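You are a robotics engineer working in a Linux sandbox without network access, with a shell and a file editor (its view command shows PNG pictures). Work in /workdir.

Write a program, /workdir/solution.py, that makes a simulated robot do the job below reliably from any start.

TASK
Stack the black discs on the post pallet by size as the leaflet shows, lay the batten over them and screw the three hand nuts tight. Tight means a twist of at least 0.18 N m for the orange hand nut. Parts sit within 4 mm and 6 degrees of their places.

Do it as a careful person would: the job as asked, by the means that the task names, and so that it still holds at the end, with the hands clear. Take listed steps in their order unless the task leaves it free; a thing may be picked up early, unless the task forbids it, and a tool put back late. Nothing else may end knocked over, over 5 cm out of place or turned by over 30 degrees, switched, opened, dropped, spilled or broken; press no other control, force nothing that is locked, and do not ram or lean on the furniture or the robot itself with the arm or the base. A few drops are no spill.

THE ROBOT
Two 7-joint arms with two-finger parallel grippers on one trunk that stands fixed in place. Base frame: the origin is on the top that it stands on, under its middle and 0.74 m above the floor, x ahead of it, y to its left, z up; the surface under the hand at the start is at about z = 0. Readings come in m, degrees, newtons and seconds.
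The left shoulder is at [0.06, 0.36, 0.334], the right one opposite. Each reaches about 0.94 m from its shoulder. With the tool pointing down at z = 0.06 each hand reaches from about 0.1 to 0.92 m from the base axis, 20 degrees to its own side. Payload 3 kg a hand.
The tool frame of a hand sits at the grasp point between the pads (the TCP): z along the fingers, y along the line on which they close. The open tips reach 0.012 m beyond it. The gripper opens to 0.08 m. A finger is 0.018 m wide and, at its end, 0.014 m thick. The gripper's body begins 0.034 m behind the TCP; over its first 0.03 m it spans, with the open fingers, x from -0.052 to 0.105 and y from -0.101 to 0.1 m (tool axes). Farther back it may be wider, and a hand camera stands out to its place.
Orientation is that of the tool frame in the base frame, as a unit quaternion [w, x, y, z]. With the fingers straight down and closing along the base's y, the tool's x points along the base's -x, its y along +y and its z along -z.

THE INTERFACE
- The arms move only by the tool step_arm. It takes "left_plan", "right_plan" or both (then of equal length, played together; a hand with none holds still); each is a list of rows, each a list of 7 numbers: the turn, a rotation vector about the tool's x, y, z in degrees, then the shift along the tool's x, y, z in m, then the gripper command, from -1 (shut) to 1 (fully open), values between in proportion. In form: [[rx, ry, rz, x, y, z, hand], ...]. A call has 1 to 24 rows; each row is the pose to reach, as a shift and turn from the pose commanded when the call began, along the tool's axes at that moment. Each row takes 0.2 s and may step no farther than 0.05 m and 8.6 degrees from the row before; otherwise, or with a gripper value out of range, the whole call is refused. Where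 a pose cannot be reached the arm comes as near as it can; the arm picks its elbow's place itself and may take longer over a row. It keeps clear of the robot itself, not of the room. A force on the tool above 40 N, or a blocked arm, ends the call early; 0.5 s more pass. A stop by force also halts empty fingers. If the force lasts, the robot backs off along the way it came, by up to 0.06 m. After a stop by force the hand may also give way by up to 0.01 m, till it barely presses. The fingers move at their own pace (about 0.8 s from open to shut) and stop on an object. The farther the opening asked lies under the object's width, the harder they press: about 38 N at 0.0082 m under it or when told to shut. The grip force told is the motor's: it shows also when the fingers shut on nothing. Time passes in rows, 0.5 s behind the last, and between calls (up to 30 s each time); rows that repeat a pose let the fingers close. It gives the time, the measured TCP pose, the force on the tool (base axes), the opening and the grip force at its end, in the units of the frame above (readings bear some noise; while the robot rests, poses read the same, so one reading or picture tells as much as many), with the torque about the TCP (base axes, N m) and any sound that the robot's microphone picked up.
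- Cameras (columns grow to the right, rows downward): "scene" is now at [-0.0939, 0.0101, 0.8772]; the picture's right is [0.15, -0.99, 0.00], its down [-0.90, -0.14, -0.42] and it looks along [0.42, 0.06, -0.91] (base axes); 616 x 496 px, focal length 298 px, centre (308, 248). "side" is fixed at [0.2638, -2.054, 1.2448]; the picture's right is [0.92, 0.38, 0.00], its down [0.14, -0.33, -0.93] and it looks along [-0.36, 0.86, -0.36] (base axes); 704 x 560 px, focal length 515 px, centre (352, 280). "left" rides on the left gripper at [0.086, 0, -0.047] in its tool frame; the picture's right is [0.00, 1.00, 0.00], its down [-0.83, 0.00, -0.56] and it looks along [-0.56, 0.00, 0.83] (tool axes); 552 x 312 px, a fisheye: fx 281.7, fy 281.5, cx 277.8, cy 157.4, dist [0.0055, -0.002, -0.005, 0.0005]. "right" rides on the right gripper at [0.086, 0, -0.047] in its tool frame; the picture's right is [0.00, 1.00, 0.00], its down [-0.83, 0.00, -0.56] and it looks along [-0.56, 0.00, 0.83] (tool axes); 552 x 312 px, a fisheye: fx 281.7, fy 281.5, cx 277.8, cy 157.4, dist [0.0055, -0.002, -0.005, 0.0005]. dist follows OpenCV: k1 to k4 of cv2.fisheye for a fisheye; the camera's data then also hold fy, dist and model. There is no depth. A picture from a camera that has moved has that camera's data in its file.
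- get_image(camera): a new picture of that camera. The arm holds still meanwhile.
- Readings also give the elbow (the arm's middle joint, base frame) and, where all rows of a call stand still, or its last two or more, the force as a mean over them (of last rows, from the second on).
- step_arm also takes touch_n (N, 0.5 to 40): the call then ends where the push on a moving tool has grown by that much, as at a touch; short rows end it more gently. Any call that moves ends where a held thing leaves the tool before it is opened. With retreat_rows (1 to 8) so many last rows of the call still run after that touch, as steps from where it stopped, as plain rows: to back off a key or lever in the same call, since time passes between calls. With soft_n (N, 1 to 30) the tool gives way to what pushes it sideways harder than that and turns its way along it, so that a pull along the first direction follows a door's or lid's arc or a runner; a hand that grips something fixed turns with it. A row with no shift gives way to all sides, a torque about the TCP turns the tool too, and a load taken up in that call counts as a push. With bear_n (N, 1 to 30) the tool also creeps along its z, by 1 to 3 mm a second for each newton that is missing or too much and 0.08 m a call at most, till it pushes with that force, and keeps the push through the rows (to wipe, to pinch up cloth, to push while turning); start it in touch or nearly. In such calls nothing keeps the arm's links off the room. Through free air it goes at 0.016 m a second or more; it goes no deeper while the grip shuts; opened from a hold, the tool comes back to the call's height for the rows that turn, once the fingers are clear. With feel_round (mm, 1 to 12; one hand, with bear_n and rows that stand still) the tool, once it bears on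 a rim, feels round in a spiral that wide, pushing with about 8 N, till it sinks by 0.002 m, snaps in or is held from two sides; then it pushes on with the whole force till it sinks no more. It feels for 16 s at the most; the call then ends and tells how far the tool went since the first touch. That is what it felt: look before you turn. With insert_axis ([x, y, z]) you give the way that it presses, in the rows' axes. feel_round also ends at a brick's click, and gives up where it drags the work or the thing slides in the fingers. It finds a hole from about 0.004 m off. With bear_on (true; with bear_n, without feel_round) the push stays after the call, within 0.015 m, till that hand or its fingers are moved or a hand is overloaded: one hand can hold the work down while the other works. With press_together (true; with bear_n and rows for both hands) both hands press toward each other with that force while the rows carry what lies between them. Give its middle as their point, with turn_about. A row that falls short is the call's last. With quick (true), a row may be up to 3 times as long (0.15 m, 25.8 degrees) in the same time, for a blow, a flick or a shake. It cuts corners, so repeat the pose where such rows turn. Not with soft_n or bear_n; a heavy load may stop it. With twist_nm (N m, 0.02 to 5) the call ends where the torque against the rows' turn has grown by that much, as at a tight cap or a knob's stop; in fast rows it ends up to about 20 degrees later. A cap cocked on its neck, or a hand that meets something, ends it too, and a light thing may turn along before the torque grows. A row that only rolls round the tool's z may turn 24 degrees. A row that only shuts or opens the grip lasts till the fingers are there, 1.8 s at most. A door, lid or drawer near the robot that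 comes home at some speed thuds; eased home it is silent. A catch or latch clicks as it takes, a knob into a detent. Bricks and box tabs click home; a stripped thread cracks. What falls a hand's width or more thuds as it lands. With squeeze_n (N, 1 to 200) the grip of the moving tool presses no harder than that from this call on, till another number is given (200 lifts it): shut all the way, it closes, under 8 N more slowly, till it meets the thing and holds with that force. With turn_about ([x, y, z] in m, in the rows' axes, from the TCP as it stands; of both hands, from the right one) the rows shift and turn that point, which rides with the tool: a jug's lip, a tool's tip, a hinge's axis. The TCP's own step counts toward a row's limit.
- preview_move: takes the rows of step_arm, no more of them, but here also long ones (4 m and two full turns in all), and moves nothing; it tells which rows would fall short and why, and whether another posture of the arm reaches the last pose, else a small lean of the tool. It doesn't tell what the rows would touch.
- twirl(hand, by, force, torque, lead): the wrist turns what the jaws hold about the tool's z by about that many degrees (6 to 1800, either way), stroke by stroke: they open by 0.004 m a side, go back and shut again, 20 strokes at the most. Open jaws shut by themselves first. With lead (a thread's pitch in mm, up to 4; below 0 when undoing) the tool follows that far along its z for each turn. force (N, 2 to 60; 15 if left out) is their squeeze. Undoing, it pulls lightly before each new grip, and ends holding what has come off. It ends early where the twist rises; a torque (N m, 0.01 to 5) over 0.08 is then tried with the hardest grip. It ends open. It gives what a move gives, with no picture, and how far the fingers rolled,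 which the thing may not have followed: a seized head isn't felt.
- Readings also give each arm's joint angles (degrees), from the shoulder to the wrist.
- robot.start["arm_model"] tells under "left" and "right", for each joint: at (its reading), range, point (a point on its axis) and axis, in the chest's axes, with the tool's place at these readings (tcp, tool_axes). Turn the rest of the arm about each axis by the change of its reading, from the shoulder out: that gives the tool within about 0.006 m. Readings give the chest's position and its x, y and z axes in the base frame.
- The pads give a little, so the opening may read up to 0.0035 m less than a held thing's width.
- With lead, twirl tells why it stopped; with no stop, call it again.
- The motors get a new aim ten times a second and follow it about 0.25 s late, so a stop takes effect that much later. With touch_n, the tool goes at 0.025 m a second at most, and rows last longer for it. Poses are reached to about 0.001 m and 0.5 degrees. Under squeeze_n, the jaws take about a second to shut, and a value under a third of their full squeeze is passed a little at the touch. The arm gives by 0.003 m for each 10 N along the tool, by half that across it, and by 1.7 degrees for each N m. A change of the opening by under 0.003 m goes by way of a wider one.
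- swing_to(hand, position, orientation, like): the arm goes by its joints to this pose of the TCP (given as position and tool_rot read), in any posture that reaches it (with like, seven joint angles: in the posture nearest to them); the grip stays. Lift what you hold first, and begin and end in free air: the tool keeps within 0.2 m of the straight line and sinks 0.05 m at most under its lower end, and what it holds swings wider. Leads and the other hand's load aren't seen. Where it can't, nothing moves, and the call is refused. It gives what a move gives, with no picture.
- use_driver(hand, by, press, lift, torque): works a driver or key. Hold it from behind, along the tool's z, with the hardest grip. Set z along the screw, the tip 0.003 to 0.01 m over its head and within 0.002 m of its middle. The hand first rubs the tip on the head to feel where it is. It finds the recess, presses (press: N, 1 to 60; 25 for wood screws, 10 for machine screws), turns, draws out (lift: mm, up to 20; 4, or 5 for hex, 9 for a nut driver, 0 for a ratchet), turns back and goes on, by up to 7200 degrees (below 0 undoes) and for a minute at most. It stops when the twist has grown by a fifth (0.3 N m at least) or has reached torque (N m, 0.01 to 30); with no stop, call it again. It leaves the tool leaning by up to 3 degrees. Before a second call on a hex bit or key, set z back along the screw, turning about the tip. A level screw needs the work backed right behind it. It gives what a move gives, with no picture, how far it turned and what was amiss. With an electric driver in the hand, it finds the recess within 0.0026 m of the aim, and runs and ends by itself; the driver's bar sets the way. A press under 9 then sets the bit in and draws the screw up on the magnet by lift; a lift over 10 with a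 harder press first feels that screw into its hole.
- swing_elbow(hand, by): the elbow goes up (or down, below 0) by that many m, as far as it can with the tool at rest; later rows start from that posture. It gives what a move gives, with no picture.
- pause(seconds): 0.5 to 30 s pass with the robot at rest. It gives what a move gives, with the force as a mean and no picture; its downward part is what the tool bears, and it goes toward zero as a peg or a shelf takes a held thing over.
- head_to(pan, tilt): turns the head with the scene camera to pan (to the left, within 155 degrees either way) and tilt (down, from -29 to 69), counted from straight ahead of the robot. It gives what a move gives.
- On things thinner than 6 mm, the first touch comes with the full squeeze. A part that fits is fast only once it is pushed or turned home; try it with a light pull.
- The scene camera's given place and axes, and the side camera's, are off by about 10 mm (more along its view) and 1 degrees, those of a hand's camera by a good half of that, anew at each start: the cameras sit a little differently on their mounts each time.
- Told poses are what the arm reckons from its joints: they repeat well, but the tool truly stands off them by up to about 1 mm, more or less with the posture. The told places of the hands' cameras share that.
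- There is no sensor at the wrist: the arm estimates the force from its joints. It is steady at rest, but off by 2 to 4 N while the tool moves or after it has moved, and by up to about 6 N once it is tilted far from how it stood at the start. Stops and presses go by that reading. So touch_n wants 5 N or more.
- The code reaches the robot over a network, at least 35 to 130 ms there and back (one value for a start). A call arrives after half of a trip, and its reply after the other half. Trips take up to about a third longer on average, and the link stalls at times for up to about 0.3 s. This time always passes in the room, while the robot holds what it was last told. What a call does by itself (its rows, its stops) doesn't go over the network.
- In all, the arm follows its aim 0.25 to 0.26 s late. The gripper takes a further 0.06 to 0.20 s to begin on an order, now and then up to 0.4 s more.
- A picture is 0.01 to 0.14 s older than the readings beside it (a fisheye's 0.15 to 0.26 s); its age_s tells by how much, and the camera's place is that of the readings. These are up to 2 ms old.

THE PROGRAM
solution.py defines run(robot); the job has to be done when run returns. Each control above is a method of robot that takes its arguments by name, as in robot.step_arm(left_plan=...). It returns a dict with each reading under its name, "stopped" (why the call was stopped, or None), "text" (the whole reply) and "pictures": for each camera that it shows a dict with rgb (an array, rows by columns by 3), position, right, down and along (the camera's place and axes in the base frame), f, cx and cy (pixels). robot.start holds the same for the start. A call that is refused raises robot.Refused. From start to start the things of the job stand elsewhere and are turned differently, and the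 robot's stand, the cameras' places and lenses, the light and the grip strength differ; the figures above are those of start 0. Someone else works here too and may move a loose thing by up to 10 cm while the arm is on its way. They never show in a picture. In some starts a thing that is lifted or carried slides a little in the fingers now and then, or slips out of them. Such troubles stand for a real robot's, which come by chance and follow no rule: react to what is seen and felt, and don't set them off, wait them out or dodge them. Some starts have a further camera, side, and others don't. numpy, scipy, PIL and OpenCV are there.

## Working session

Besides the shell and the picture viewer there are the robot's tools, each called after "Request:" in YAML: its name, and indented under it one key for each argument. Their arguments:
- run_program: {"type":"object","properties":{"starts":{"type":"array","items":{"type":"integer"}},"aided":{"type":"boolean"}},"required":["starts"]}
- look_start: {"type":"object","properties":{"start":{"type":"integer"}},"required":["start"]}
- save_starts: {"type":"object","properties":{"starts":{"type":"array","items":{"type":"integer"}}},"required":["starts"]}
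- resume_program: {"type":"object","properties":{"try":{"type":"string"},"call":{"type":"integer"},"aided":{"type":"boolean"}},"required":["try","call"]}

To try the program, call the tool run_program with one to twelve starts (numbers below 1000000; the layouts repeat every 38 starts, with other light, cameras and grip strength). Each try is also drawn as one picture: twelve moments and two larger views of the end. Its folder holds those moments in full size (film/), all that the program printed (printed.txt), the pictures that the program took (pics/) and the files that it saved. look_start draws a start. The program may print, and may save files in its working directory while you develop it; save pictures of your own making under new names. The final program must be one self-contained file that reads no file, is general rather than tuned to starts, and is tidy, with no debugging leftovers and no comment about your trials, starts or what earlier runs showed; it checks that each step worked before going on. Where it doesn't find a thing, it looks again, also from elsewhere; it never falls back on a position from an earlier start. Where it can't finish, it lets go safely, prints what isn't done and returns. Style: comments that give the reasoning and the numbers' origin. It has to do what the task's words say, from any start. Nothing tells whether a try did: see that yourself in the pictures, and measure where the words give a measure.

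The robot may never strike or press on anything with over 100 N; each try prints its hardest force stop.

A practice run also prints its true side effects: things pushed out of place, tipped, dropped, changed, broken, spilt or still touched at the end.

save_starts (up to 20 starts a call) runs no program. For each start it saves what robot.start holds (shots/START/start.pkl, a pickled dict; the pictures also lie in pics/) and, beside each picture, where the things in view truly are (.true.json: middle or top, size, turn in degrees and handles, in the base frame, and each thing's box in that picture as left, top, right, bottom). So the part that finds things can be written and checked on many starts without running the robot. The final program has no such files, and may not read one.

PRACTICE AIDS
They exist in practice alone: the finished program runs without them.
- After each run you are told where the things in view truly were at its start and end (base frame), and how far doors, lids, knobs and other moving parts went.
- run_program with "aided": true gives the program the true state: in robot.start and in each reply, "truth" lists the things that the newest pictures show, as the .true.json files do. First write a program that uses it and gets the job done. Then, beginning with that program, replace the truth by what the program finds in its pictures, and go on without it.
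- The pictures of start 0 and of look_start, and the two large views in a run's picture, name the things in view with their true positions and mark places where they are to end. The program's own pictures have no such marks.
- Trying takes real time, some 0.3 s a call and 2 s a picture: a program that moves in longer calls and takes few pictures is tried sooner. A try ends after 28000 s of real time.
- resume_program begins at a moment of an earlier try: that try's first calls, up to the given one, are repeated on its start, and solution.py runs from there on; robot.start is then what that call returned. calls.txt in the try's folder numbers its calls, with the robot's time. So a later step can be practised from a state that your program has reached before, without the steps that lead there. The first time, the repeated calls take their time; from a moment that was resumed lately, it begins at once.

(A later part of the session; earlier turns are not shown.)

```bash
cd /workdir && ls && wc -l src/*.py dev_*.py fake.py && cat build.sh && cat src/a_head.py src/e_pallet.py
```

```text
all.pkl
build.sh
cal.pkl
data.py
dev_log.py
dev_phys.py
dev_run.py
dev_t.py
fake.py
kin.py
last.sh
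lib0.py
main.py
mkworld.py
mont.py
o1.txt
o2.txt
pics
runs
shots
solution.py
src
start0
t1.py
t10.py
t11.py
t12.py
t13.py
t14.py
t15.py
t16.py
t17.py
t18.py
t19.py
t2.py
t3.py
t4.py
t5.py
t6.py
t7.py
t8.py
t9.py
t_cal.py
t_parts.py
things.json
tr.py
truth.json
v
world.pkl
    97 src/a_head.py
   189 src/b_arm.py
   293 src/c_motion.py
    91 src/d_shot.py
   137 src/e_pallet.py
   213 src/f_parts.py
   164 src/g_table.py
   415 src/h_job.py
    20 src/i_run.py
    22 dev_log.py
    89 dev_phys.py
    56 dev_run.py
    23 dev_t.py
   119 fake.py
  1928 total
#!/bin/bash
# usage: build.sh [extra dev file ...]
cd /workdir; cat src/[a-z]_*.py > main.py; cat main.py "$@" > solution.py; python3 -m pyflakes main.py 2>/dev/null; python3 -c "import ast;ast.parse(open('solution.py').read())"
"""Load the post pallet: 3 large, 4 medium and 5 small discs, the batten, three hand nuts.

Everything is found with the two hand cameras, whose mounts are first calibrated on the pallet.
Lengths are in metres and in the base frame; angles are in degrees unless a comment says otherwise.
"""
from dataclasses import dataclass, replace

import cv2
import numpy as np
from numpy.linalg import norm
from scipy.optimize import least_squares
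from scipy.spatial.transform import Rotation

HANDS = ('left', 'right')
SIDE = {'left': 1, 'right': -1}
OTHER = {'left': 'right', 'right': 'left'}
UP = np.array([0.0, 0.0, 1.0])

# The parts as they measure: (diameter or width, height), and how many of each the leaflet asks for.
SIZE = {'large': (0.060, 0.020), 'medium': (0.050, 0.015), 'small': (0.040, 0.012),
        'nut': (0.031, 0.016), 'batten': (0.036, 0.012)}
COUNT = {'large': 3, 'medium': 4, 'small': 5, 'batten': 1, 'nut': 3}
DISCS = ('large', 'medium', 'small')        # the leaflet's order, which is also that of the posts
BATTEN_LENGTH = 0.250

# The pallet, in its own frame: x runs from the post for large discs to that for small ones.
DECK_SIZE = (0.300, 0.140)
DECK_Z = 0.034
POST_X = (-0.095, 0.0, 0.095)
POST_RADIUS = 0.004
POST_TOP = 0.124
STACK_TOP = 0.094                           # every full stack is 0.060 high

# The leaflet is a folded card that stands like a tent: length, depth at the foot, height.
LEAFLET_SIZE = (0.420, 0.193, 0.265)
WALL_X = 0.78                               # the wall behind the table is never nearer than this


def rot(axis, angle):
    """Rotation matrices about a coordinate axis; the angle (radians) may be an array."""
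    angle = np.asarray(angle, float)
    R = np.zeros(angle.shape + (3, 3))
    i, j = (axis + 1) % 3, (axis + 2) % 3
    R[..., axis, axis] = 1
    R[..., i, i] = R[..., j, j] = np.cos(angle)
    R[..., j, i] = np.sin(angle)
    R[..., i, j] = -np.sin(angle)
    return R


def turn(yaw):
    return rot(2, np.radians(yaw))


def down(yaw, tilt=0.0):
    """Tool pointing down. At yaw 0 its camera is on the robot's side; tilt leans the fingers toward
    the camera's side, so that the camera looks more steeply down."""
    return turn(yaw) @ np.diag([-1.0, 1.0, -1.0]) @ rot(1, np.radians(tilt))


def yaw_of(R):
    return np.degrees(np.arctan2(-R[0, 1], R[1, 1]))


def wrap(angle, period=360.0):
    return (angle + period / 2) % period - period / 2


def at(xy, z):
    return np.array([xy[0], xy[1], z], float)


@dataclass(eq=False)
class Thing:
    """Something that stands level: its kind, its middle, the direction of its length, its underside's height."""
    kind: str
    xy: np.ndarray
    yaw: float = 0.0
    z: float = 0.0

    def to_base(self, points):
        return np.asarray(points, float) @ turn(self.yaw).T + at(self.xy, self.z)

    def to_own(self, points):
        return (np.asarray(points, float) - at(self.xy, self.z)) @ turn(self.yaw)

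    def carrying(self, thing):
        """A thing that is given in this one's frame, in the base frame."""
        x, y, z = self.to_base(at(thing.xy, thing.z))
        return Thing(thing.kind, np.array([x, y]), thing.yaw + self.yaw, z)

    def seeing(self, thing):
        """A thing that is given in the base frame, in this one's frame."""
        x, y, z = self.to_own(at(thing.xy, thing.z))
        return Thing(thing.kind, np.array([x, y]), thing.yaw - self.yaw, z)


# ---------------------------------------------------------------------------------------------
# Finding the pallet by what is printed on its deck, and calibrating the cameras on it
# ---------------------------------------------------------------------------------------------

RING_RADIUS = (0.0315, 0.0265, 0.0215)       # the rings printed round the posts
RINGS = np.concatenate([circle(radius) + (x, 0, DECK_Z) for radius, x in zip(RING_RADIUS, POST_X)])
RINGS_ONWARD = np.tile(np.cross(UP, circle(1.0)), (3, 1))
RINGS_FOUND = 0.05                           # the rings score about 0.15, other print about 0.03
PRINT_PITCH = 0.0005
PRINT_GRID = grid((-0.144, 0.144), (-0.064, 0.064), DECK_Z, PRINT_PITCH)


def upright(xy, radius, low, high):
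    return np.concatenate([circle(radius, 24) + at(xy, z) for z in np.linspace(low, high, 4)])


def posts_of(pallet):
    return [pallet.to_base(upright((x, 0), POST_RADIUS + 0.001, DECK_Z, POST_TOP)) for x in POST_X]


def ink(shot, points, pitch, hidden=()):
    """A top view of the thin dark lines (under 0.007 wide) at a grid of points, and where it is valid."""
    pixels = shot.project(points)
    size = 2 * int(round(0.0035 / pitch)) + 1
    dark = cv2.morphologyEx(sample(shot.light, pixels), cv2.MORPH_BLACKHAT, np.ones((size, size), np.uint8))
    return dark, sample(shot.clear_of(hidden), pixels) > 0.99


def search_rings(shot, frame, span, heights):
    """The best place for the three rings within span of a frame's origin: (score, pallet, height).

    A camera that sits too low or high on its mount shows the deck at another height."""
    pitch, yaws = 0.0015, np.arange(0, 360, 1.0)
    from_middle = norm(grid((-0.039, 0.039), (-0.039, 0.039), 0, pitch), axis=-1)
    to_end = turn(yaws)[:, :2, 0] * POST_X[2] / pitch
    best = (-1.0, None, None)
    for height in heights:
        points = frame.to_base(grid((-span[0], span[0]), (-span[1], span[1]), height, pitch))
        dark, valid = ink(shot, points, pitch)
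        dark = np.minimum(dark, 0.08) * valid                  # faint lines count as much as bold ones
        maps = []
        for radius in RING_RADIUS:
            on, near = (np.exp(-0.5 * ((from_middle - radius) / width) ** 2) for width in (0.001, 0.003))
            maps.append(cv2.filter2D(dark, -1, (on / on.sum() - near / near.sum()).astype(np.float32)))
        rows, columns = np.unravel_index(np.argpartition(-maps[1], 300, axis=None)[:300], dark.shape)
        middles = np.stack([columns, rows], 1)[:, None]
        scores = np.array([sample(score, middles + side * to_end) for score, side in zip(maps, (-1, 0, 1))])
        total = scores.sum(0) + 3 * scores.min(0)
        i, j = np.unravel_index(total.argmax(), total.shape)
        if total[i, j] > best[0]:
            best = (total[i, j], Thing('pallet', points[rows[i], columns[i], :2], wrap(frame.yaw + yaws[j])), height)
    return best


def find_rings(shot, pallet, reach, height=DECK_Z):
    """Where the rings show near their expected place: (points on the pallet, pixels, normals)."""
    pixels, normals, strength = find_edges(shot, shot.light, pallet.to_base(RINGS) + (height - DECK_Z) * UP,
                                           RINGS_ONWARD @ turn(pallet.yaw).T, reach, line=True)
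    seen = (strength > 0.015) & (sample(shot.clear_of(posts_of(pallet)), pixels) > 0.99)
    return RINGS[seen], pixels[seen], normals[seen]


def calibrate(shots, pallet):
    """Corrects the mount of the shots' camera so that they all put the rings in one place.

    The shots are taken at several yaws and heights: only the true mount makes them agree.
    Returns the pallet's place and the shots that show it."""
    searches = [search_rings(shot, pallet, (0.17, 0.08), DECK_Z + np.arange(-0.024, 0.025, 0.003)) for shot in shots]
    good = [i for i, (score, found, _) in enumerate(searches) if score > RINGS_FOUND and abs(wrap(found.yaw - pallet.yaw)) < 8]
    if np.ptp([0] + [wrap(yaw_of(shots[i].pose[1]) - yaw_of(shots[good[0]].pose[1])) for i in good]) < 80:
        raise Setback('the pallet shows in too few pictures to calibrate a camera')
    finds = [find_rings(shots[i], searches[i][1], 3, searches[i][2]) for i in good]
    shots = [shots[i] for i in good]
    mount, told = shots[0].mount, shots[0].mount.copy()
    spread = np.array([0.01] * 3 + [0.006] * 3)         # a mount is off by about 0.6 degrees and 0.006

    def misses(values):
        mount[:] = told + spread * values[:6]
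        trial = Thing('pallet', values[6:8], values[8])
        return np.concatenate([((shot.project(trial.to_base(points)) - pixels) * normals).sum(1)
                               for shot, (points, pixels, normals) in zip(shots, finds)] + [0.3 * values[:6]])

    values = np.array([0.0] * 6 + [*pallet.xy, pallet.yaw])
    for _ in range(2):
        values = least_squares(misses, values, loss='soft_l1', f_scale=0.3, x_scale='jac').x
        miss, pallet = np.median(abs(misses(values))), Thing('pallet', values[6:8], values[8])
        finds = [find_rings(shot, pallet, 2) for shot in shots]
    if miss > 0.3:                                      # pixels; a sound fit misses by 0.1
        mount[:] = told
        raise Setback('the pictures of the pallet do not agree')
    return pallet, shots


def learn_print(shots, pallet):
    """The deck's rings and labels in the pallet's frame. The labels stay in sight beside full stacks."""
    total, weights = 0, 1e-6
    for shot in shots:
        points = pallet.to_base(PRINT_GRID)
        dark, valid = ink(shot, points, PRINT_PITCH, posts_of(pallet))
        weight = valid * (0.2 / norm(points - shot.camera()[0], axis=-1)) ** 6       # near views are the sharpest
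        total, weights = total + weight * dark, weights + weight
    return (total / weights).astype(np.float32)


def align_print(shot, pallet, pattern, hidden):
    """Moves the pallet, by up to some 0.004, till its print matches the shot: (likeness, pallet).

    hidden(pallet) gives the bodies that stand in front of the deck."""
    x, y = PRINT_GRID[..., 0], PRINT_GRID[..., 1]
    for blur in (5, 5, 3, 2, 1.5, 1.5):
        dark, valid = ink(shot, pallet.to_base(PRINT_GRID), PRINT_PITCH, hidden(pallet))
        if (pattern * valid).sum() < 0.1 * pattern.sum():
            return 0.0, pallet
        seen, known = (cv2.GaussianBlur(image * valid, (0, 0), blur) for image in (dark, pattern))
        by_y, by_x = np.gradient(known, PRINT_PITCH)
        # seen = gain * (known, shifted and turned a little) + offset
        terms = np.stack([-by_x, -by_y, by_x * y - by_y * x, known, np.ones_like(x)], -1)[valid]
        dx, dy, angle, gain, _ = np.linalg.lstsq(terms, seen[valid], rcond=None)[0]
        if gain < 0.05:
            return 0.0, pallet
        pallet = Thing('pallet', pallet.to_base([dx / gain, dy / gain, 0])[:2], pallet.yaw + np.degrees(angle / gain))
    return np.corrcoef(seen[valid], known[valid])[0, 1], pallet


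def search_print(shot, pallet, pattern, hidden):
    """The likeliest places of the print within 0.13 and 40 degrees of where the pallet was."""
    pitch, places = 4 * PRINT_PITCH, []
    small = cv2.GaussianBlur(pattern, (0, 0), 2)[::4, ::4]
    small = small - cv2.GaussianBlur(small, (0, 0), 4)
    for yaw in pallet.yaw + np.arange(-40, 41, 2.0):
        frame = Thing('pallet', pallet.xy, yaw)
        points = frame.to_base(grid((-0.274, 0.274), (-0.194, 0.194), DECK_Z, pitch))
        dark, valid = ink(shot, points, pitch, hidden)
        score = cv2.matchTemplate(np.minimum(dark, 0.3) * valid, small, cv2.TM_CCORR)
        _, peak, _, (column, row) = cv2.minMaxLoc(score)
        places.append((peak, Thing('pallet', points[row + len(small) // 2, column + small.shape[1] // 2, :2], yaw)))
    return [place for _, place in sorted(places, key=lambda entry: -entry[0])[:4]]
```

```bash
cd /workdir && cat src/g_table.py
```

```text
# ---------------------------------------------------------------------------------------------
# What is on the table, and the looks that tell it
# ---------------------------------------------------------------------------------------------

# Views as (x, y, yaw) for the left hand, mirrored for the right. Leaning by 25 degrees at z = 0.42,
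# a camera sees about 0.55 by 0.95 of the table. The second round sees behind what the first does not.
SURVEYS = (((0.38, 0.50, -90), (0.38, 0.42, 0), (0.38, 0.15, -90), (0.38, 0.0, 0)),
           ((0.20, 0.68, -90), (0.55, 0.45, -90), (0.52, 0.10, 0), (0.22, 0.04, -90)))
OVER_Z = 0.19                                # from here a camera shows the whole deck past a held part
PRINT_FOUND = 0.75                           # the print matches by 0.9 and more in its true place


class Table:
    """Keeps track of the pallet, the leaflet and the parts."""

    def __init__(self, robot, arms):
        self.robot, self.arms = robot, arms
        self.mounts, self.prints = {}, {}
        self.pallet = self.leaflet = None
        self.loose = []
        self.mounted = []                    # parts on the pallet, in its frame

    def things(self, but=None):
        known = [self.pallet, self.leaflet, *self.loose, *[self.pallet.carrying(part) for part in self.mounted]]
        return [thing for thing in known if thing is not None and thing is not but]

    def missing(self, kind):
        return COUNT[kind] - sum(part.kind == kind for part in self.loose + self.mounted)

    def park(self, hand):
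        if norm(self.arms.aim[hand][0] - PARK[hand][0]) > 0.01:
            self.arms.travel(hand, *PARK[hand], self.things())
            self.arms.straighten(hand, self.things())

    def move(self, hand, P, R):
        """Takes a hand to a pose; the other one gets out of the way first."""
        self.park(OTHER[hand])
        self.arms.travel(hand, P, R, self.things())

    def shoot(self, hand):
        """A picture is up to 0.26 s old, so the hand first comes to rest."""
        self.arms.reading = self.robot.pause(seconds=0.5)
        picture, pose = self.robot.get_image(camera=hand)['pictures'][hand], self.arms.pose(hand)
        if hand not in self.mounts:
            self.mounts[hand] = told_mount(picture, *pose)
        return Shot(picture, pose, self.arms.opening(hand), self.mounts[hand])

    def look_round(self, views):
        shots = []
        for hand in sorted(HANDS, key=lambda hand: -norm(self.arms.aim[hand][0] - PARK[hand][0])):
            for x, y, yaw in views:
                self.move(hand, np.array([x, y * SIDE[hand], 0.42]), down(yaw * SIDE[hand], 25))
                shots.append(self.shoot(hand))
        return shots

    def views_of_pallet(self, hand):
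        """Four poses that show the deck from all round, at two heights."""
        choices = []
        for z in (0.17, 0.23):
            poses = []
            for twist in np.arange(TWIST_RANGE[0] + 10, TWIST_RANGE[1], 10):
                # The camera looks 34 degrees inward, so its axis meets the deck this far from under the TCP.
                R = from_polar(hand, (*reach_of(hand, self.pallet.xy), z, twist, 0))[1]
                ideal = at(self.pallet.xy, z) + (0.68 * z - 0.077) * R[:, 0]
                reach, bearing = reach_of(hand, ideal)
                P = from_polar(hand, (np.clip(reach, *PLAIN_REACH), bearing, z, 0, 0))[0]
                if (norm(P - ideal) < 0.05 and can_twist(hand, P, yaw_of(R))
                        and self.arms.path_clearance(hand, [(P, R)], self.things()) > 0.025):
                    poses.append((P, R))
            choices += [poses] if poses else []
        return [poses[round(i / 3 * (len(poses) - 1))] for i, poses in enumerate((choices * 4)[:4])]

    def find_all(self, rounds):
        """Finds the pallet and the leaflet, calibrates both cameras, and lists the parts."""
        shots = [shot for views in SURVEYS[:rounds] for shot in self.look_round(views)]
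        heights = DECK_Z + np.array([-0.008, 0, 0.008])
        score, pallet, _ = max((search_rings(shot, Thing('table', np.array([0.4, 0.0])), (0.35, 0.6), heights)
                                for shot in shots), key=lambda found: found[0])
        leaflet = find_leaflet(shots)
        if score < RINGS_FOUND or leaflet is None:
            raise Setback('the pallet or the leaflet is not to be seen')
        self.pallet, self.leaflet = pallet, leaflet
        for hand in HANDS[::-1]:
            own = [shot for shot in shots if shot.mount is self.mounts[hand]]
            for pose in self.views_of_pallet(hand):
                self.move(hand, *pose)
                own.append(self.shoot(hand))
            self.pallet, good = calibrate(own, self.pallet)
            self.prints[hand] = learn_print(good, self.pallet)
        self.leaflet = find_leaflet(shots) or leaflet
        self.list_parts(shots)

    def list_parts(self, shots):
        """Lists the parts on the table and, where some are missing, those that have fallen on the deck."""
        on_pallet = bodies_of([self.leaflet] + [self.pallet.carrying(part) for part in self.mounted])
        sightings = [one for shot in shots for one in find_parts(shot, on_pallet + bodies_of([self.pallet]))]
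        self.loose = [one.part for one in best_of(sightings)]
        if any(self.missing(kind) > 0 for kind in COUNT):
            sightings = [one for shot in shots for one in find_parts(shot, on_pallet + posts_of(self.pallet), DECK_Z)
                         if (abs(self.pallet.seeing(one.part).xy) < np.divide(DECK_SIZE, 2)).all()]
            self.loose += [one.part for one in best_of(sightings)]

    def survey(self):
        """Lists the parts anew, with a second round of looks if the first does not show them all."""
        shots = []
        for views in SURVEYS:
            shots += self.look_round(views)
            self.list_parts(shots)
            if all(self.missing(kind) <= 0 for kind in COUNT):
                break

    def yaws_over(self, hand, seat):
        """The yaws at which a hand can work over a seat, best first: with the camera over the labels."""
        xy = self.pallet.carrying(seat).xy
        if out_of_reach(hand, xy):
            return []
        return [yaw for yaw in self.pallet.yaw + 90 + np.array([0, 25, -25, 50, -50]) if can_twist(hand, xy, yaw) and
                self.arms.path_clearance(hand, [(at(xy, z), down(yaw)) for z in (STACK_TOP, OVER_Z)], [self.leaflet]) > 0.012]

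    def hands_for(self, seat):
        """The hands that can work over a seat, the one that is out already first."""
        return sorted((hand for hand in HANDS if self.yaws_over(hand, seat)),
                      key=lambda hand: -norm(self.arms.aim[hand][0] - PARK[hand][0]))

    def locate_pallet(self, hand, shot, in_hand):
        """Takes the pallet's place from a shot. Returns whether its print showed."""
        def hidden(pallet):
            return posts_of(pallet) + bodies_of(in_hand + [pallet.carrying(part) for part in self.mounted])

        likeness, pallet = align_print(shot, self.pallet, self.prints[hand], hidden)
        if likeness < PRINT_FOUND:
            places = search_print(shot, self.pallet, self.prints[hand], bodies_of(in_hand))
            likeness, pallet = max((align_print(shot, place, self.prints[hand], hidden) for place in places),
                                   key=lambda found: found[0])
        if likeness >= PRINT_FOUND:
            self.pallet = pallet
        return likeness >= PRINT_FOUND

    def look_over(self, hand, seat, grasp=None):
        """Brings a hand over a seat by sight, also if the pallet has been shifted. Returns the last shot."""
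        misses = 0
        for _ in range(5):
            yaws, xy = self.yaws_over(hand, seat), self.pallet.carrying(seat).xy
            if not yaws:
                raise Setback('the %s hand cannot work over the pallet' % hand)
            P, R = at(xy, 0.28 if misses else OVER_Z), down(yaws[max(misses - 1, 0) % len(yaws)])
            if norm(P - self.arms.aim[hand][0]) > 0.003 or angle_between(R, self.arms.aim[hand][1]) > 3:
                self.move(hand, P, R)
            shot = self.shoot(hand)
            found = self.locate_pallet(hand, shot, [grasp.part_at(*shot.pose)] if grasp else [])
            if found and not misses and norm(self.pallet.carrying(seat).xy - xy) < 0.015:
                return shot
            misses = 0 if found else misses + 1
        raise Setback('the pallet is not to be seen')

    def shows(self, shot, seat):
        """Whether a shot from over a seat shows a part in it."""
        part = self.pallet.carrying(seat)
        if part.kind in DISCS:
            return count_discs(shot, part.xy, part.kind) * SIZE[part.kind][1] > part.z - DECK_Z + 0.001
        sighting = sight_part(shot, part, shot.clear_of(posts_of(self.pallet)))
        return sighting.likeness > 0.5 and norm(sighting.part.xy - part.xy) < 0.003
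```

```bash
cd /workdir && cat src/h_job.py src/i_run.py
```

```text
# ---------------------------------------------------------------------------------------------
# The job
# ---------------------------------------------------------------------------------------------

# The TCP's height over a part's underside: the tips, 0.012 longer, stay 0.004 off what is below.
GRIP_Z = {'large': 0.020, 'medium': 0.017, 'small': 0.016, 'batten': 0.016, 'nut': 0.016}
HOVER = 0.042                                # over the grip's height: for a close look, and over any loose part
BATTEN_GRIP = 0.025                          # gripped this far off its middle, the camera sees the middle hole
LOWEST_Z = POST_TOP - 0.031                  # lower than this the palm, 0.034 behind the TCP, meets the posts
TRIES = 7                                    # for each step

# A nut slides down its post to the thread, and from there takes six turns to meet the batten.
PITCH = 0.00125
THREAD_Z = 0.113
SEATED_Z = STACK_TOP + SIZE['batten'][1]
FREE_TURNS = 1850                            # degrees; nearly a turn is left for the slow strokes
NUT_OPENING = 0.042                          # open fingers go round the lobes with 0.005 to spare
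TIGHT = 0.26                                 # N m: the 0.18 asked for, and room for the reading's error


def seats():
    """Where the parts belong, in the pallet's frame and in the leaflet's order."""
    discs = [Thing(kind, np.array([x, 0.0]), 0.0, DECK_Z + level * SIZE[kind][1])
             for kind, x in zip(DISCS, POST_X) for level in range(COUNT[kind])]
    nuts = [Thing('nut', np.array([x, 0.0]), 0.0, THREAD_Z) for x in POST_X]
    return discs + [Thing('batten', np.zeros(2), 0.0, STACK_TOP)] + nuts


def name_of(seat):
    if seat.kind in DISCS:
        return '%s disc %d' % (seat.kind, round((seat.z - DECK_Z) / SIZE[seat.kind][1]) + 1)
    return 'the batten' if seat.kind == 'batten' else 'the nut on the %s post' % DISCS[POST_X.index(seat.xy[0])]


@dataclass(eq=False)
class Grasp:
    """A part, and the pose of the tool that grips it as it lies."""
    hand: str
    part: Thing
    P: np.ndarray
    R: np.ndarray
    opening: float                           # of the fingers on their way down
    posture: np.ndarray = None               # the arm's, over the part, if the plain one will not do
    final: bool = False                      # whether the part can go on the pallet in this grasp

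    def part_at(self, P, R):
        """The part's place when the tool has carried it to a pose."""
        x, y, z = P + R @ self.R.T @ (at(self.part.xy, self.part.z) - self.P)
        return Thing(self.part.kind, np.array([x, y]), self.part.yaw + yaw_of(R) - yaw_of(self.R), z)

    def hover(self):
        return self.P + HOVER * UP, self.R


def grasps_of(hand, part, tilt=0, offsets=(BATTEN_GRIP,), play=(0.01, 0.01), step=15):
    """Ways to grip a part: a round one from any side, the batten across and at these offsets from its middle.

    play is the room between the part and each of the open fingers."""
    if part.kind == 'batten':
        sides = [(part.yaw + end, offset) for offset in offsets for end in (0, 180)]
    else:
        sides = [(yaw, 0.0) for yaw in range(0, 360, step)]
    P = at(part.xy, part.z + GRIP_Z[part.kind] + 0.002 * bool(tilt))         # leaning fingers reach lower with a corner
    opening = SIZE[part.kind][0] + sum(play)
    return [Grasp(hand, part, P + down(yaw) @ (-offset, (play[0] - play[1]) / 2, 0), down(yaw, tilt), opening)
            for yaw, offset in sides if opening < 0.0801]


class Job:
    def __init__(self, robot):
        self.robot = robot
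        self.arms = Arms(robot)
        self.table = Table(robot, self.arms)
        self.held = None                     # the grasp, while a part is in a hand
        self.setbacks = 0                    # in the step under way
        self.tight = []                      # the seats of the nuts that are tight
        self.dice = np.random.default_rng(0)

    # ---- Fetching ----

    def plain_grasp(self, grasps):
        """The first of these grasps that has room in the plain posture; after a setback, any of them."""
        def room_of(grasp):
            poses = [(grasp.P, grasp.R), grasp.hover(), *way_in(grasp.hand, *grasp.hover())]
            return self.arms.path_clearance(grasp.hand, poses, self.table.things(but=grasp.part), grasp.opening)

        grasps = [grasp for grasp in grasps if can_twist(grasp.hand, grasp.P, yaw_of(grasp.R))]
        if self.setbacks > 1:
            self.dice.shuffle(grasps)
        return first_roomy(grasps, room_of)

    def final_grasp(self, parts, seat):
        """An upright grasp by a hand that reaches the seat too, with little to turn on the way."""
        grasps = []
        for hand in self.table.hands_for(seat):
            twist = twist_of(hand, self.table.pallet.xy, self.table.yaws_over(hand, seat)[0])
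            own = [grasp for part in parts for grasp in grasps_of(hand, part) if not out_of_reach(hand, grasp.P)]
            grasps += sorted(own, key=lambda grasp: abs(twist_of(hand, grasp.P, yaw_of(grasp.R)) - twist))
        grasp = self.plain_grasp(grasps)
        return grasp and replace(grasp, final=True)

    def any_grasp(self, part):
        """A grasp that will do for shifting a part: leaning or with little play if need be, last in an awkward posture."""
        hands = sorted(HANDS, key=lambda hand: reach_of(hand, part.xy)[0])
        for play in ((0.01, 0.01), (0.004, 0.004), (0.004, 0.016), (0.016, 0.004)):
            grasp = self.plain_grasp([grasp for tilt in (0, 15, -15, 30) for hand in hands for grasp in
                                      grasps_of(hand, part, tilt, sorted(np.arange(-10, 11) / 100, key=abs), play)])
            if grasp:
                return grasp
        options = []
        for grasp in (grasp for tilt in (0, -10, -20, 20, 30) for grasp in
                      grasps_of(hands[0], part, tilt, np.arange(-3, 4) * 0.03, step=20)):
            merit, room, posture = self.arms.best_posture(grasp.hand, grasp.P, grasp.R, grasp.hover()[0][2],
                                                          self.table.things(but=part), grasp.opening)
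            if room >= 0.005:
                options.append((merit + 0.002 * self.setbacks * self.dice.random(), replace(grasp, posture=posture)))
        return max(options, key=lambda option: option[0])[1] if options else None

    def choose_grasp(self, seat):
        """A grasp on a part for this seat or, if all of those are hemmed in, on the nearest neighbour."""
        parts = [part for part in self.table.loose if part.kind == seat.kind]
        if not parts:
            raise Setback('no such part is to be seen')
        grasp = self.final_grasp(parts, seat)
        others = sorted((other for other in self.table.loose if other.kind != seat.kind),
                        key=lambda other: room_gap(part_balls(other), parts[:1]))
        for part in parts + others[:3]:
            grasp = grasp or self.any_grasp(part)
        if grasp is None:
            raise Setback('there is no room to grip it')
        return grasp

    def holds(self, grasp):
        """The pads give by up to 0.0035, and a nut is 0.002 narrower between its lobes."""
        return -0.006 < self.arms.opening(grasp.hand) - SIZE[grasp.part.kind][0] < 0.003

    def pick(self, grasp):
        """Looks at a part from close by, grips it where it shows and lifts it."""
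        arms, table, hand, known = self.arms, self.table, grasp.hand, grasp.part
        arms.jaws[hand] = min(grasp.opening, 0.08)
        if grasp.posture is None:
            table.move(hand, *grasp.hover())
        else:
            table.move(hand, *arms.stage(hand))
            arms.swing_through(hand, arms.joint_way(hand, arms.joints(hand), grasp.posture, table.things())[1:])
        shot = table.shoot(hand)
        near = [part for part in table.loose if part is not known and distance_from(part, grasp.P) < 0.06]
        sighting = sight_part(shot, known, shot.clear_of(bodies_of(near)))
        part = sighting.part
        if not is_sound(sighting, 0.3) or part.kind != known.kind or norm(part.xy - known.xy) > 0.012:
            raise Setback('it is no longer where it was')
        R = turn(part.yaw - known.yaw if part.kind == 'batten' else 0) @ grasp.R
        P = at(part.xy, part.z) + R @ grasp.R.T @ (grasp.P - at(known.xy, known.z))
        # Quickly till the tips are 0.005 over the part, then by feel.
        if arms.straight(hand, at(P, part.z + SIZE[part.kind][1] + 0.02), R):
            arms.lower(hand, P[2])
        if norm(arms.pose(hand)[0] - P) > 0.005:
            raise Setback('the fingers met something on their way down')
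        arms.grip(hand, 0, squeeze_n=200)
        P, R = arms.pose(hand)
        # The fingers have drawn the part to their middle, and the batten into line with them.
        across = R[:2, 1]
        part = replace(part, xy=part.xy + across * (across @ (P[:2] - part.xy)),
                       yaw=yaw_of(R) if part.kind == 'batten' else part.yaw)
        grasp = replace(grasp, part=part, P=P, R=R)
        if not self.holds(grasp):
            raise Setback('the fingers did not close on it')
        table.loose.remove(known)
        self.held, arms.load[hand] = grasp, part_balls(part, P, R)
        if not (arms.rise(hand, P[2] + HOVER) and self.holds(grasp)):
            raise Setback('it slipped from the fingers')

    def free_spots(self, hands):
        """Poses for setting the held part down with room round it; near ones that these hands reach come first."""
        grasp, things = self.held, self.table.things()
        now = to_polar(grasp.hand, *self.arms.aim[grasp.hand])
        spots = grid((0.10, 0.60), (-0.60, 0.60), 0, 0.02).reshape(-1, 3)
        # Near one arm's column, that arm is too cramped and is in the way of the other.
        short = np.max([(PLAIN_REACH[0] + 0.03 - reach_of(hand, spots)[0]).clip(0) for hand in HANDS], 0)
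        beyond = np.min([out_of_reach(hand, spots, 0.03) for hand in hands or HANDS], 0)
        cost = norm(spots[:, :2] - self.arms.aim[grasp.hand][0][:2], axis=1) + 10 * np.maximum(short, beyond)
        if grasp.posture is not None:        # an awkward posture holds for a short way only
            cost[norm(spots[:, :2] - grasp.P[:2], axis=1) > 0.22] = np.inf
        options = []
        for more in (0, 30, -30, 60, -60, 90, -90) if grasp.part.kind == 'batten' else (0,):
            for spot, way in zip(spots[cost < np.inf], cost[cost < np.inf]):
                P, R = from_polar(grasp.hand, (*reach_of(grasp.hand, spot), grasp.P[2] - grasp.part.z, now[3] + more, now[4]))
                options.append((way + abs(more) / 1000, P, R))
        balls = np.array([placed(self.arms.load[grasp.hand], P, R) for _, P, R in options])
        rooms = room_gap(balls, things)
        return [options[i][1:] for i in np.argsort([way + 20 * max(0.035 - room, 0) for (way, _, _), room in zip(options, rooms)])
                if rooms[i] > 0.012 and norm(grasp.part_at(*options[i][1:]).xy - grasp.part.xy) > 0.03]

    def way_to_spot(self, P, R):
        """A way for the held part to just over a spot, or None."""
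        arms, hand, things = self.arms, self.held.hand, self.table.things()
        over = P + HOVER * UP
        if self.held.posture is None:
            fits = can_twist(hand, P, yaw_of(R)) and arms.path_clearance(hand, [(P, R), (over, R)], things) > 0.012
            return arms.way_to(hand, over, R, things) if fits else None
        # The robot makes no big change of posture with a part in its hand, so the arm keeps its own.
        here, there, below = (to_polar(hand, *pose) for pose in (arms.aim[hand], (over, R), (P, R)))
        way = polar_line(hand, here, there, 0.015)
        return way if arms.kept_posture_clearance(hand, way + polar_line(hand, there, below, 0.015), things) > 0.005 else None

    def let_go(self, clear_z):
        """Opens the fingers by 0.006 a side and draws them up."""
        hand, kind = self.held.hand, self.held.part.kind
        self.arms.grip(hand, SIZE[kind][0] + 0.012)
        self.held, self.arms.load[hand] = None, NO_LOAD
        if not self.arms.rise(hand, clear_z):
            raise Setback('the %s hand did not come free' % hand)

    def set_down(self, hands=()):
        """Sets the held part down on a free spot, if possible where one of these hands reaches it."""
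        grasp, arms = self.held, self.arms
        for P, R in self.free_spots(hands):
            way = self.way_to_spot(P, R)
            if way:
                arms.go(grasp.hand, way)
                arms.lower(grasp.hand, P[2])
                self.table.loose.append(replace(grasp.part_at(*arms.pose(grasp.hand)), z=0.0))
                self.let_go(P[2] + HOVER)
                arms.straighten(grasp.hand, self.table.things())
                return
        raise Setback('there is no free spot to set a part down')

    def fetch(self, seat):
        """Takes a part for a seat in hand. One that lies awkwardly is first shifted to a better spot."""
        for _ in range(6):
            self.pick(self.choose_grasp(seat))
            if self.held.final:
                return
            self.set_down(self.table.hands_for(seat))
        raise Setback('it could not be brought within reach')

    # ---- Putting on ----

    def slide_in_hand(self, shot):
        """How far the held part shows off its place along the pads; 0 if it does not show well."""
        part = self.held.part_at(*shot.pose)
        sighting = sight_part(shot, part, shot.clear_of())
        if sighting.likeness < 0.55:
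            return 0.0
        # Of a round part, only the rim toward the camera shows well; blur draws it in by 0.0003.
        rim = 0 if part.kind == 'batten' else sighting.swell + (SIZE[sighting.part.kind][0] - SIZE[part.kind][0]) / 2 + 0.0003
        return (sighting.part.xy - part.xy) @ shot.pose[1][:2, 0] + rim

    def put_on(self, seat):
        """Threads the held part on its post and lets go as low as the hand can get."""
        arms, table, grasp = self.arms, self.table, self.held
        hand, grip_z = grasp.hand, grasp.P[2] - grasp.part.z
        shot = table.look_over(hand, seat, grasp)
        # A slide downward looks like one sideways, so a part that has slid is gripped anew.
        slide = self.slide_in_hand(shot)
        if abs(slide) > 0.002 and self.setbacks < 3:
            raise Setback('it has slid in the fingers')
        target, R = table.pallet.carrying(seat), arms.aim[hand][1]
        poses = []
        for R in (down(target.yaw), down(target.yaw + 180)) if seat.kind == 'batten' else (R,):
            xy = target.xy - grasp.part_at(np.zeros(3), R).xy - np.clip(slide, -0.002, 0.002) / 2 * R[:2, 0]
            if can_twist(hand, xy, yaw_of(R)):
                poses.append((at(xy, POST_TOP + grip_z + 0.008), R))
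        pose = first_roomy(poses, lambda pose: arms.path_clearance(hand, [pose], [table.leaflet]))
        if pose is None:
            raise Setback('the %s hand cannot bring it over the posts' % hand)
        table.move(hand, *pose)
        arms.settle(hand, pose[0][:2])

        def threaded():
            return arms.pose(hand)[0][2] - grip_z < POST_TOP - 0.007

        # A nut is taken down till it meets the thread.
        end_z = max(LOWEST_Z, seat.z + grip_z + (-0.002 if seat.kind == 'nut' else 0.001))
        arms.lower(hand, end_z)
        if not threaded() and self.holds(grasp):
            arms.note(hand, self.robot.step_arm(**{hand + '_plan': [[0, 0, 0, 0, 0, 0, -1]] * 3}, bear_n=6, feel_round=4))
            if arms.pose(hand)[0][2] > end_z:
                arms.lower(hand, end_z)
        if not self.holds(grasp):
            raise Setback('it slipped from the fingers')
        if not threaded():
            raise Setback('it did not go on the post')
        self.let_go(OVER_Z)
        arms.straighten(hand, table.things())

    def recover(self, seat=None):
        """Ends with empty hands in the plain posture, whatever happened; a part still held is set down."""
        arms = self.arms
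        if self.held and not self.holds(self.held):
            arms.load[self.held.hand], self.held = NO_LOAD, None
        for hand in HANDS:
            if arms.jaws[hand] == 0 and not (self.held and self.held.hand == hand):
                arms.grip(hand, arms.opening(hand) + 0.012)
            z = arms.aim[hand][0][2]
            if z < OVER_Z - 0.01:
                arms.rise(hand, OVER_Z if z > 0.075 else 0.062)
        if self.held:
            self.set_down(self.table.hands_for(seat) if seat else ())
        for hand in HANDS:
            arms.straighten(hand, self.table.things())

    def look_at(self, seat):
        """A shot from over a seat. After a setback the hands take turns."""
        hands = self.table.hands_for(seat)
        if not hands:
            raise Setback('neither hand can work over the pallet')
        hand = hands[(self.setbacks > 2) * self.setbacks % len(hands)]
        self.arms.jaws[hand] = max(self.arms.jaws[hand], NUT_OPENING)
        return hand, self.table.look_over(hand, seat)

    def mount(self, seat):
        """Puts a part in its seat, and checks that it is there."""
        table = self.table
        if self.setbacks or not any(part.kind == seat.kind for part in table.loose):
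            self.recover(seat)
            there = table.shows(self.look_at(seat)[1], seat)
            table.survey()
            # A part that is gone from the table is on the post if it shows there, or was felt going on.
            if table.missing(seat.kind) > 0 and (there or self.threaded is seat):
                return
        self.threaded = None
        self.fetch(seat)
        self.put_on(seat)
        self.threaded = seat
        if not table.shows(self.look_at(seat)[1], seat):
            raise Setback('it does not show on its post')

    # ---- Screwing ----

    def stroke_range(self, hand, xy):
        """The widest range of twists through which the hand can turn over a post: (first, degrees)."""
        twists = np.arange(TWIST_RANGE[0] + 10, TWIST_RANGE[1] - 9, 10)[::-SIDE[hand]]
        best, run = [], []
        for twist in twists:
            pose = from_polar(hand, (*reach_of(hand, xy), SEATED_Z + GRIP_Z['nut'], twist, 0))
            run = run + [twist] if self.arms.path_clearance(hand, [pose], [self.table.leaflet]) > 0.012 else []
            best = max(best, run, key=len)
        if len(best) < 7:
            raise Setback('there is no room to turn the hand')
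        return best[0], abs(best[-1] - best[0])

    def stroke(self, hand, seat, by, step, **options):
        """Grips a nut, turns it and follows it down. Returns the twist that it then resists with."""
        arms = self.arms
        turned = arms.roll(hand, by, step, 0.0, min(PITCH * by / 360, seat.z - SEATED_Z), **options)
        seat.z = max(seat.z - PITCH * turned / 360, SEATED_Z)
        self.turned[seat] = self.turned.get(seat, 0) + turned
        if not -0.006 < arms.opening(hand) - SIZE['nut'][0] < 0.003:
            raise Setback('the nut is not between the fingers')
        return turned

    def tighten(self, seat):
        """Runs a nut down and tightens it."""
        arms, table = self.arms, self.table
        if self.setbacks:
            self.recover()
        hand, _ = self.look_at(seat)
        xy = table.pallet.carrying(seat).xy
        first, span = self.stroke_range(hand, xy)
        P, R = from_polar(hand, (*reach_of(hand, xy), seat.z + GRIP_Z['nut'], first, 0))
        arms.jaws[hand] = NUT_OPENING
        table.move(hand, at(P, POST_TOP + 0.026), R)
        arms.settle(hand, xy)
        if not arms.lower(hand, P[2]):
            raise Setback('the fingers met something on their way down')
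        # While it runs free, a light grip does; that slips before the pallet would turn.
        while self.turned.get(seat, 0) < FREE_TURNS - 30:
            by = min(span, FREE_TURNS - self.turned.get(seat, 0))
            turned = self.stroke(hand, seat, by, 24, squeeze_n=15)
            if turned < by - 15:
                raise Setback('the hand was stopped while turning')
            arms.roll(hand, -by, 24, NUT_OPENING)
        # The twist reading drifts with the wrist's angle, but the drop on letting go is the nut's own.
        step = 6
        for _ in range(16):
            arms.grip(hand, 0, squeeze_n=200)
            turned = self.stroke(hand, seat, 12 * step, step, twist_nm=0.28)
            step, gripped = 3 if arms.reading['stopped'] else 6, arms.torque(hand)
            arms.grip(hand, NUT_OPENING)
            if abs(gripped - arms.torque(hand)) >= TIGHT:
                break
            arms.straight(hand, at(P, seat.z + GRIP_Z['nut']), R)
        else:
            raise Setback('it does not get tight')
        arms.rise(hand, OVER_Z)
        arms.straighten(hand, table.things())

    # ---- The whole ----

    def persist(self, name, step, *arguments):
        """Tries a step till it works. Returns whether it did."""
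        for self.setbacks in range(TRIES):
            try:
                step(*arguments)
                return True
            except (Setback, self.robot.Refused) as trouble:
                print('%s: %s' % (name, trouble))
        return False

    def begin(self):
        """Gets both hands up and out of the way, and finds everything."""
        for hand in HANDS:
            self.arms.rise(hand, PARK[hand][0][2])
        for hand in HANDS:
            self.table.park(hand)
        self.table.find_all(2 if self.setbacks else 1)

    def finish(self):
        """Leaves the hands empty and clear of the work."""
        self.recover()
        for hand in HANDS:
            self.table.park(hand)


def run(robot):
    job = Job(robot)
    job.turned = {}
    places = seats()
    nuts = places[-3:]

    def place(seat):
        job.mount(seat)
        job.table.mounted.append(seat)

    steps = [('find the pallet and the parts', job.begin)]
    steps += [('put on ' + name_of(seat), place, seat) for seat in places]
    steps += [('tighten ' + name_of(seat), job.tighten, seat) for seat in nuts]
    steps += [('check ' + name_of(seat), job.tighten, seat) for seat in nuts[:2]]
    while steps and job.persist(*steps[0]):
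        steps.pop(0)
    job.persist('clear the hands', job.finish)
    print('Not done: ' + '; '.join(step[0] for step in steps) if steps else 'Done.')
```

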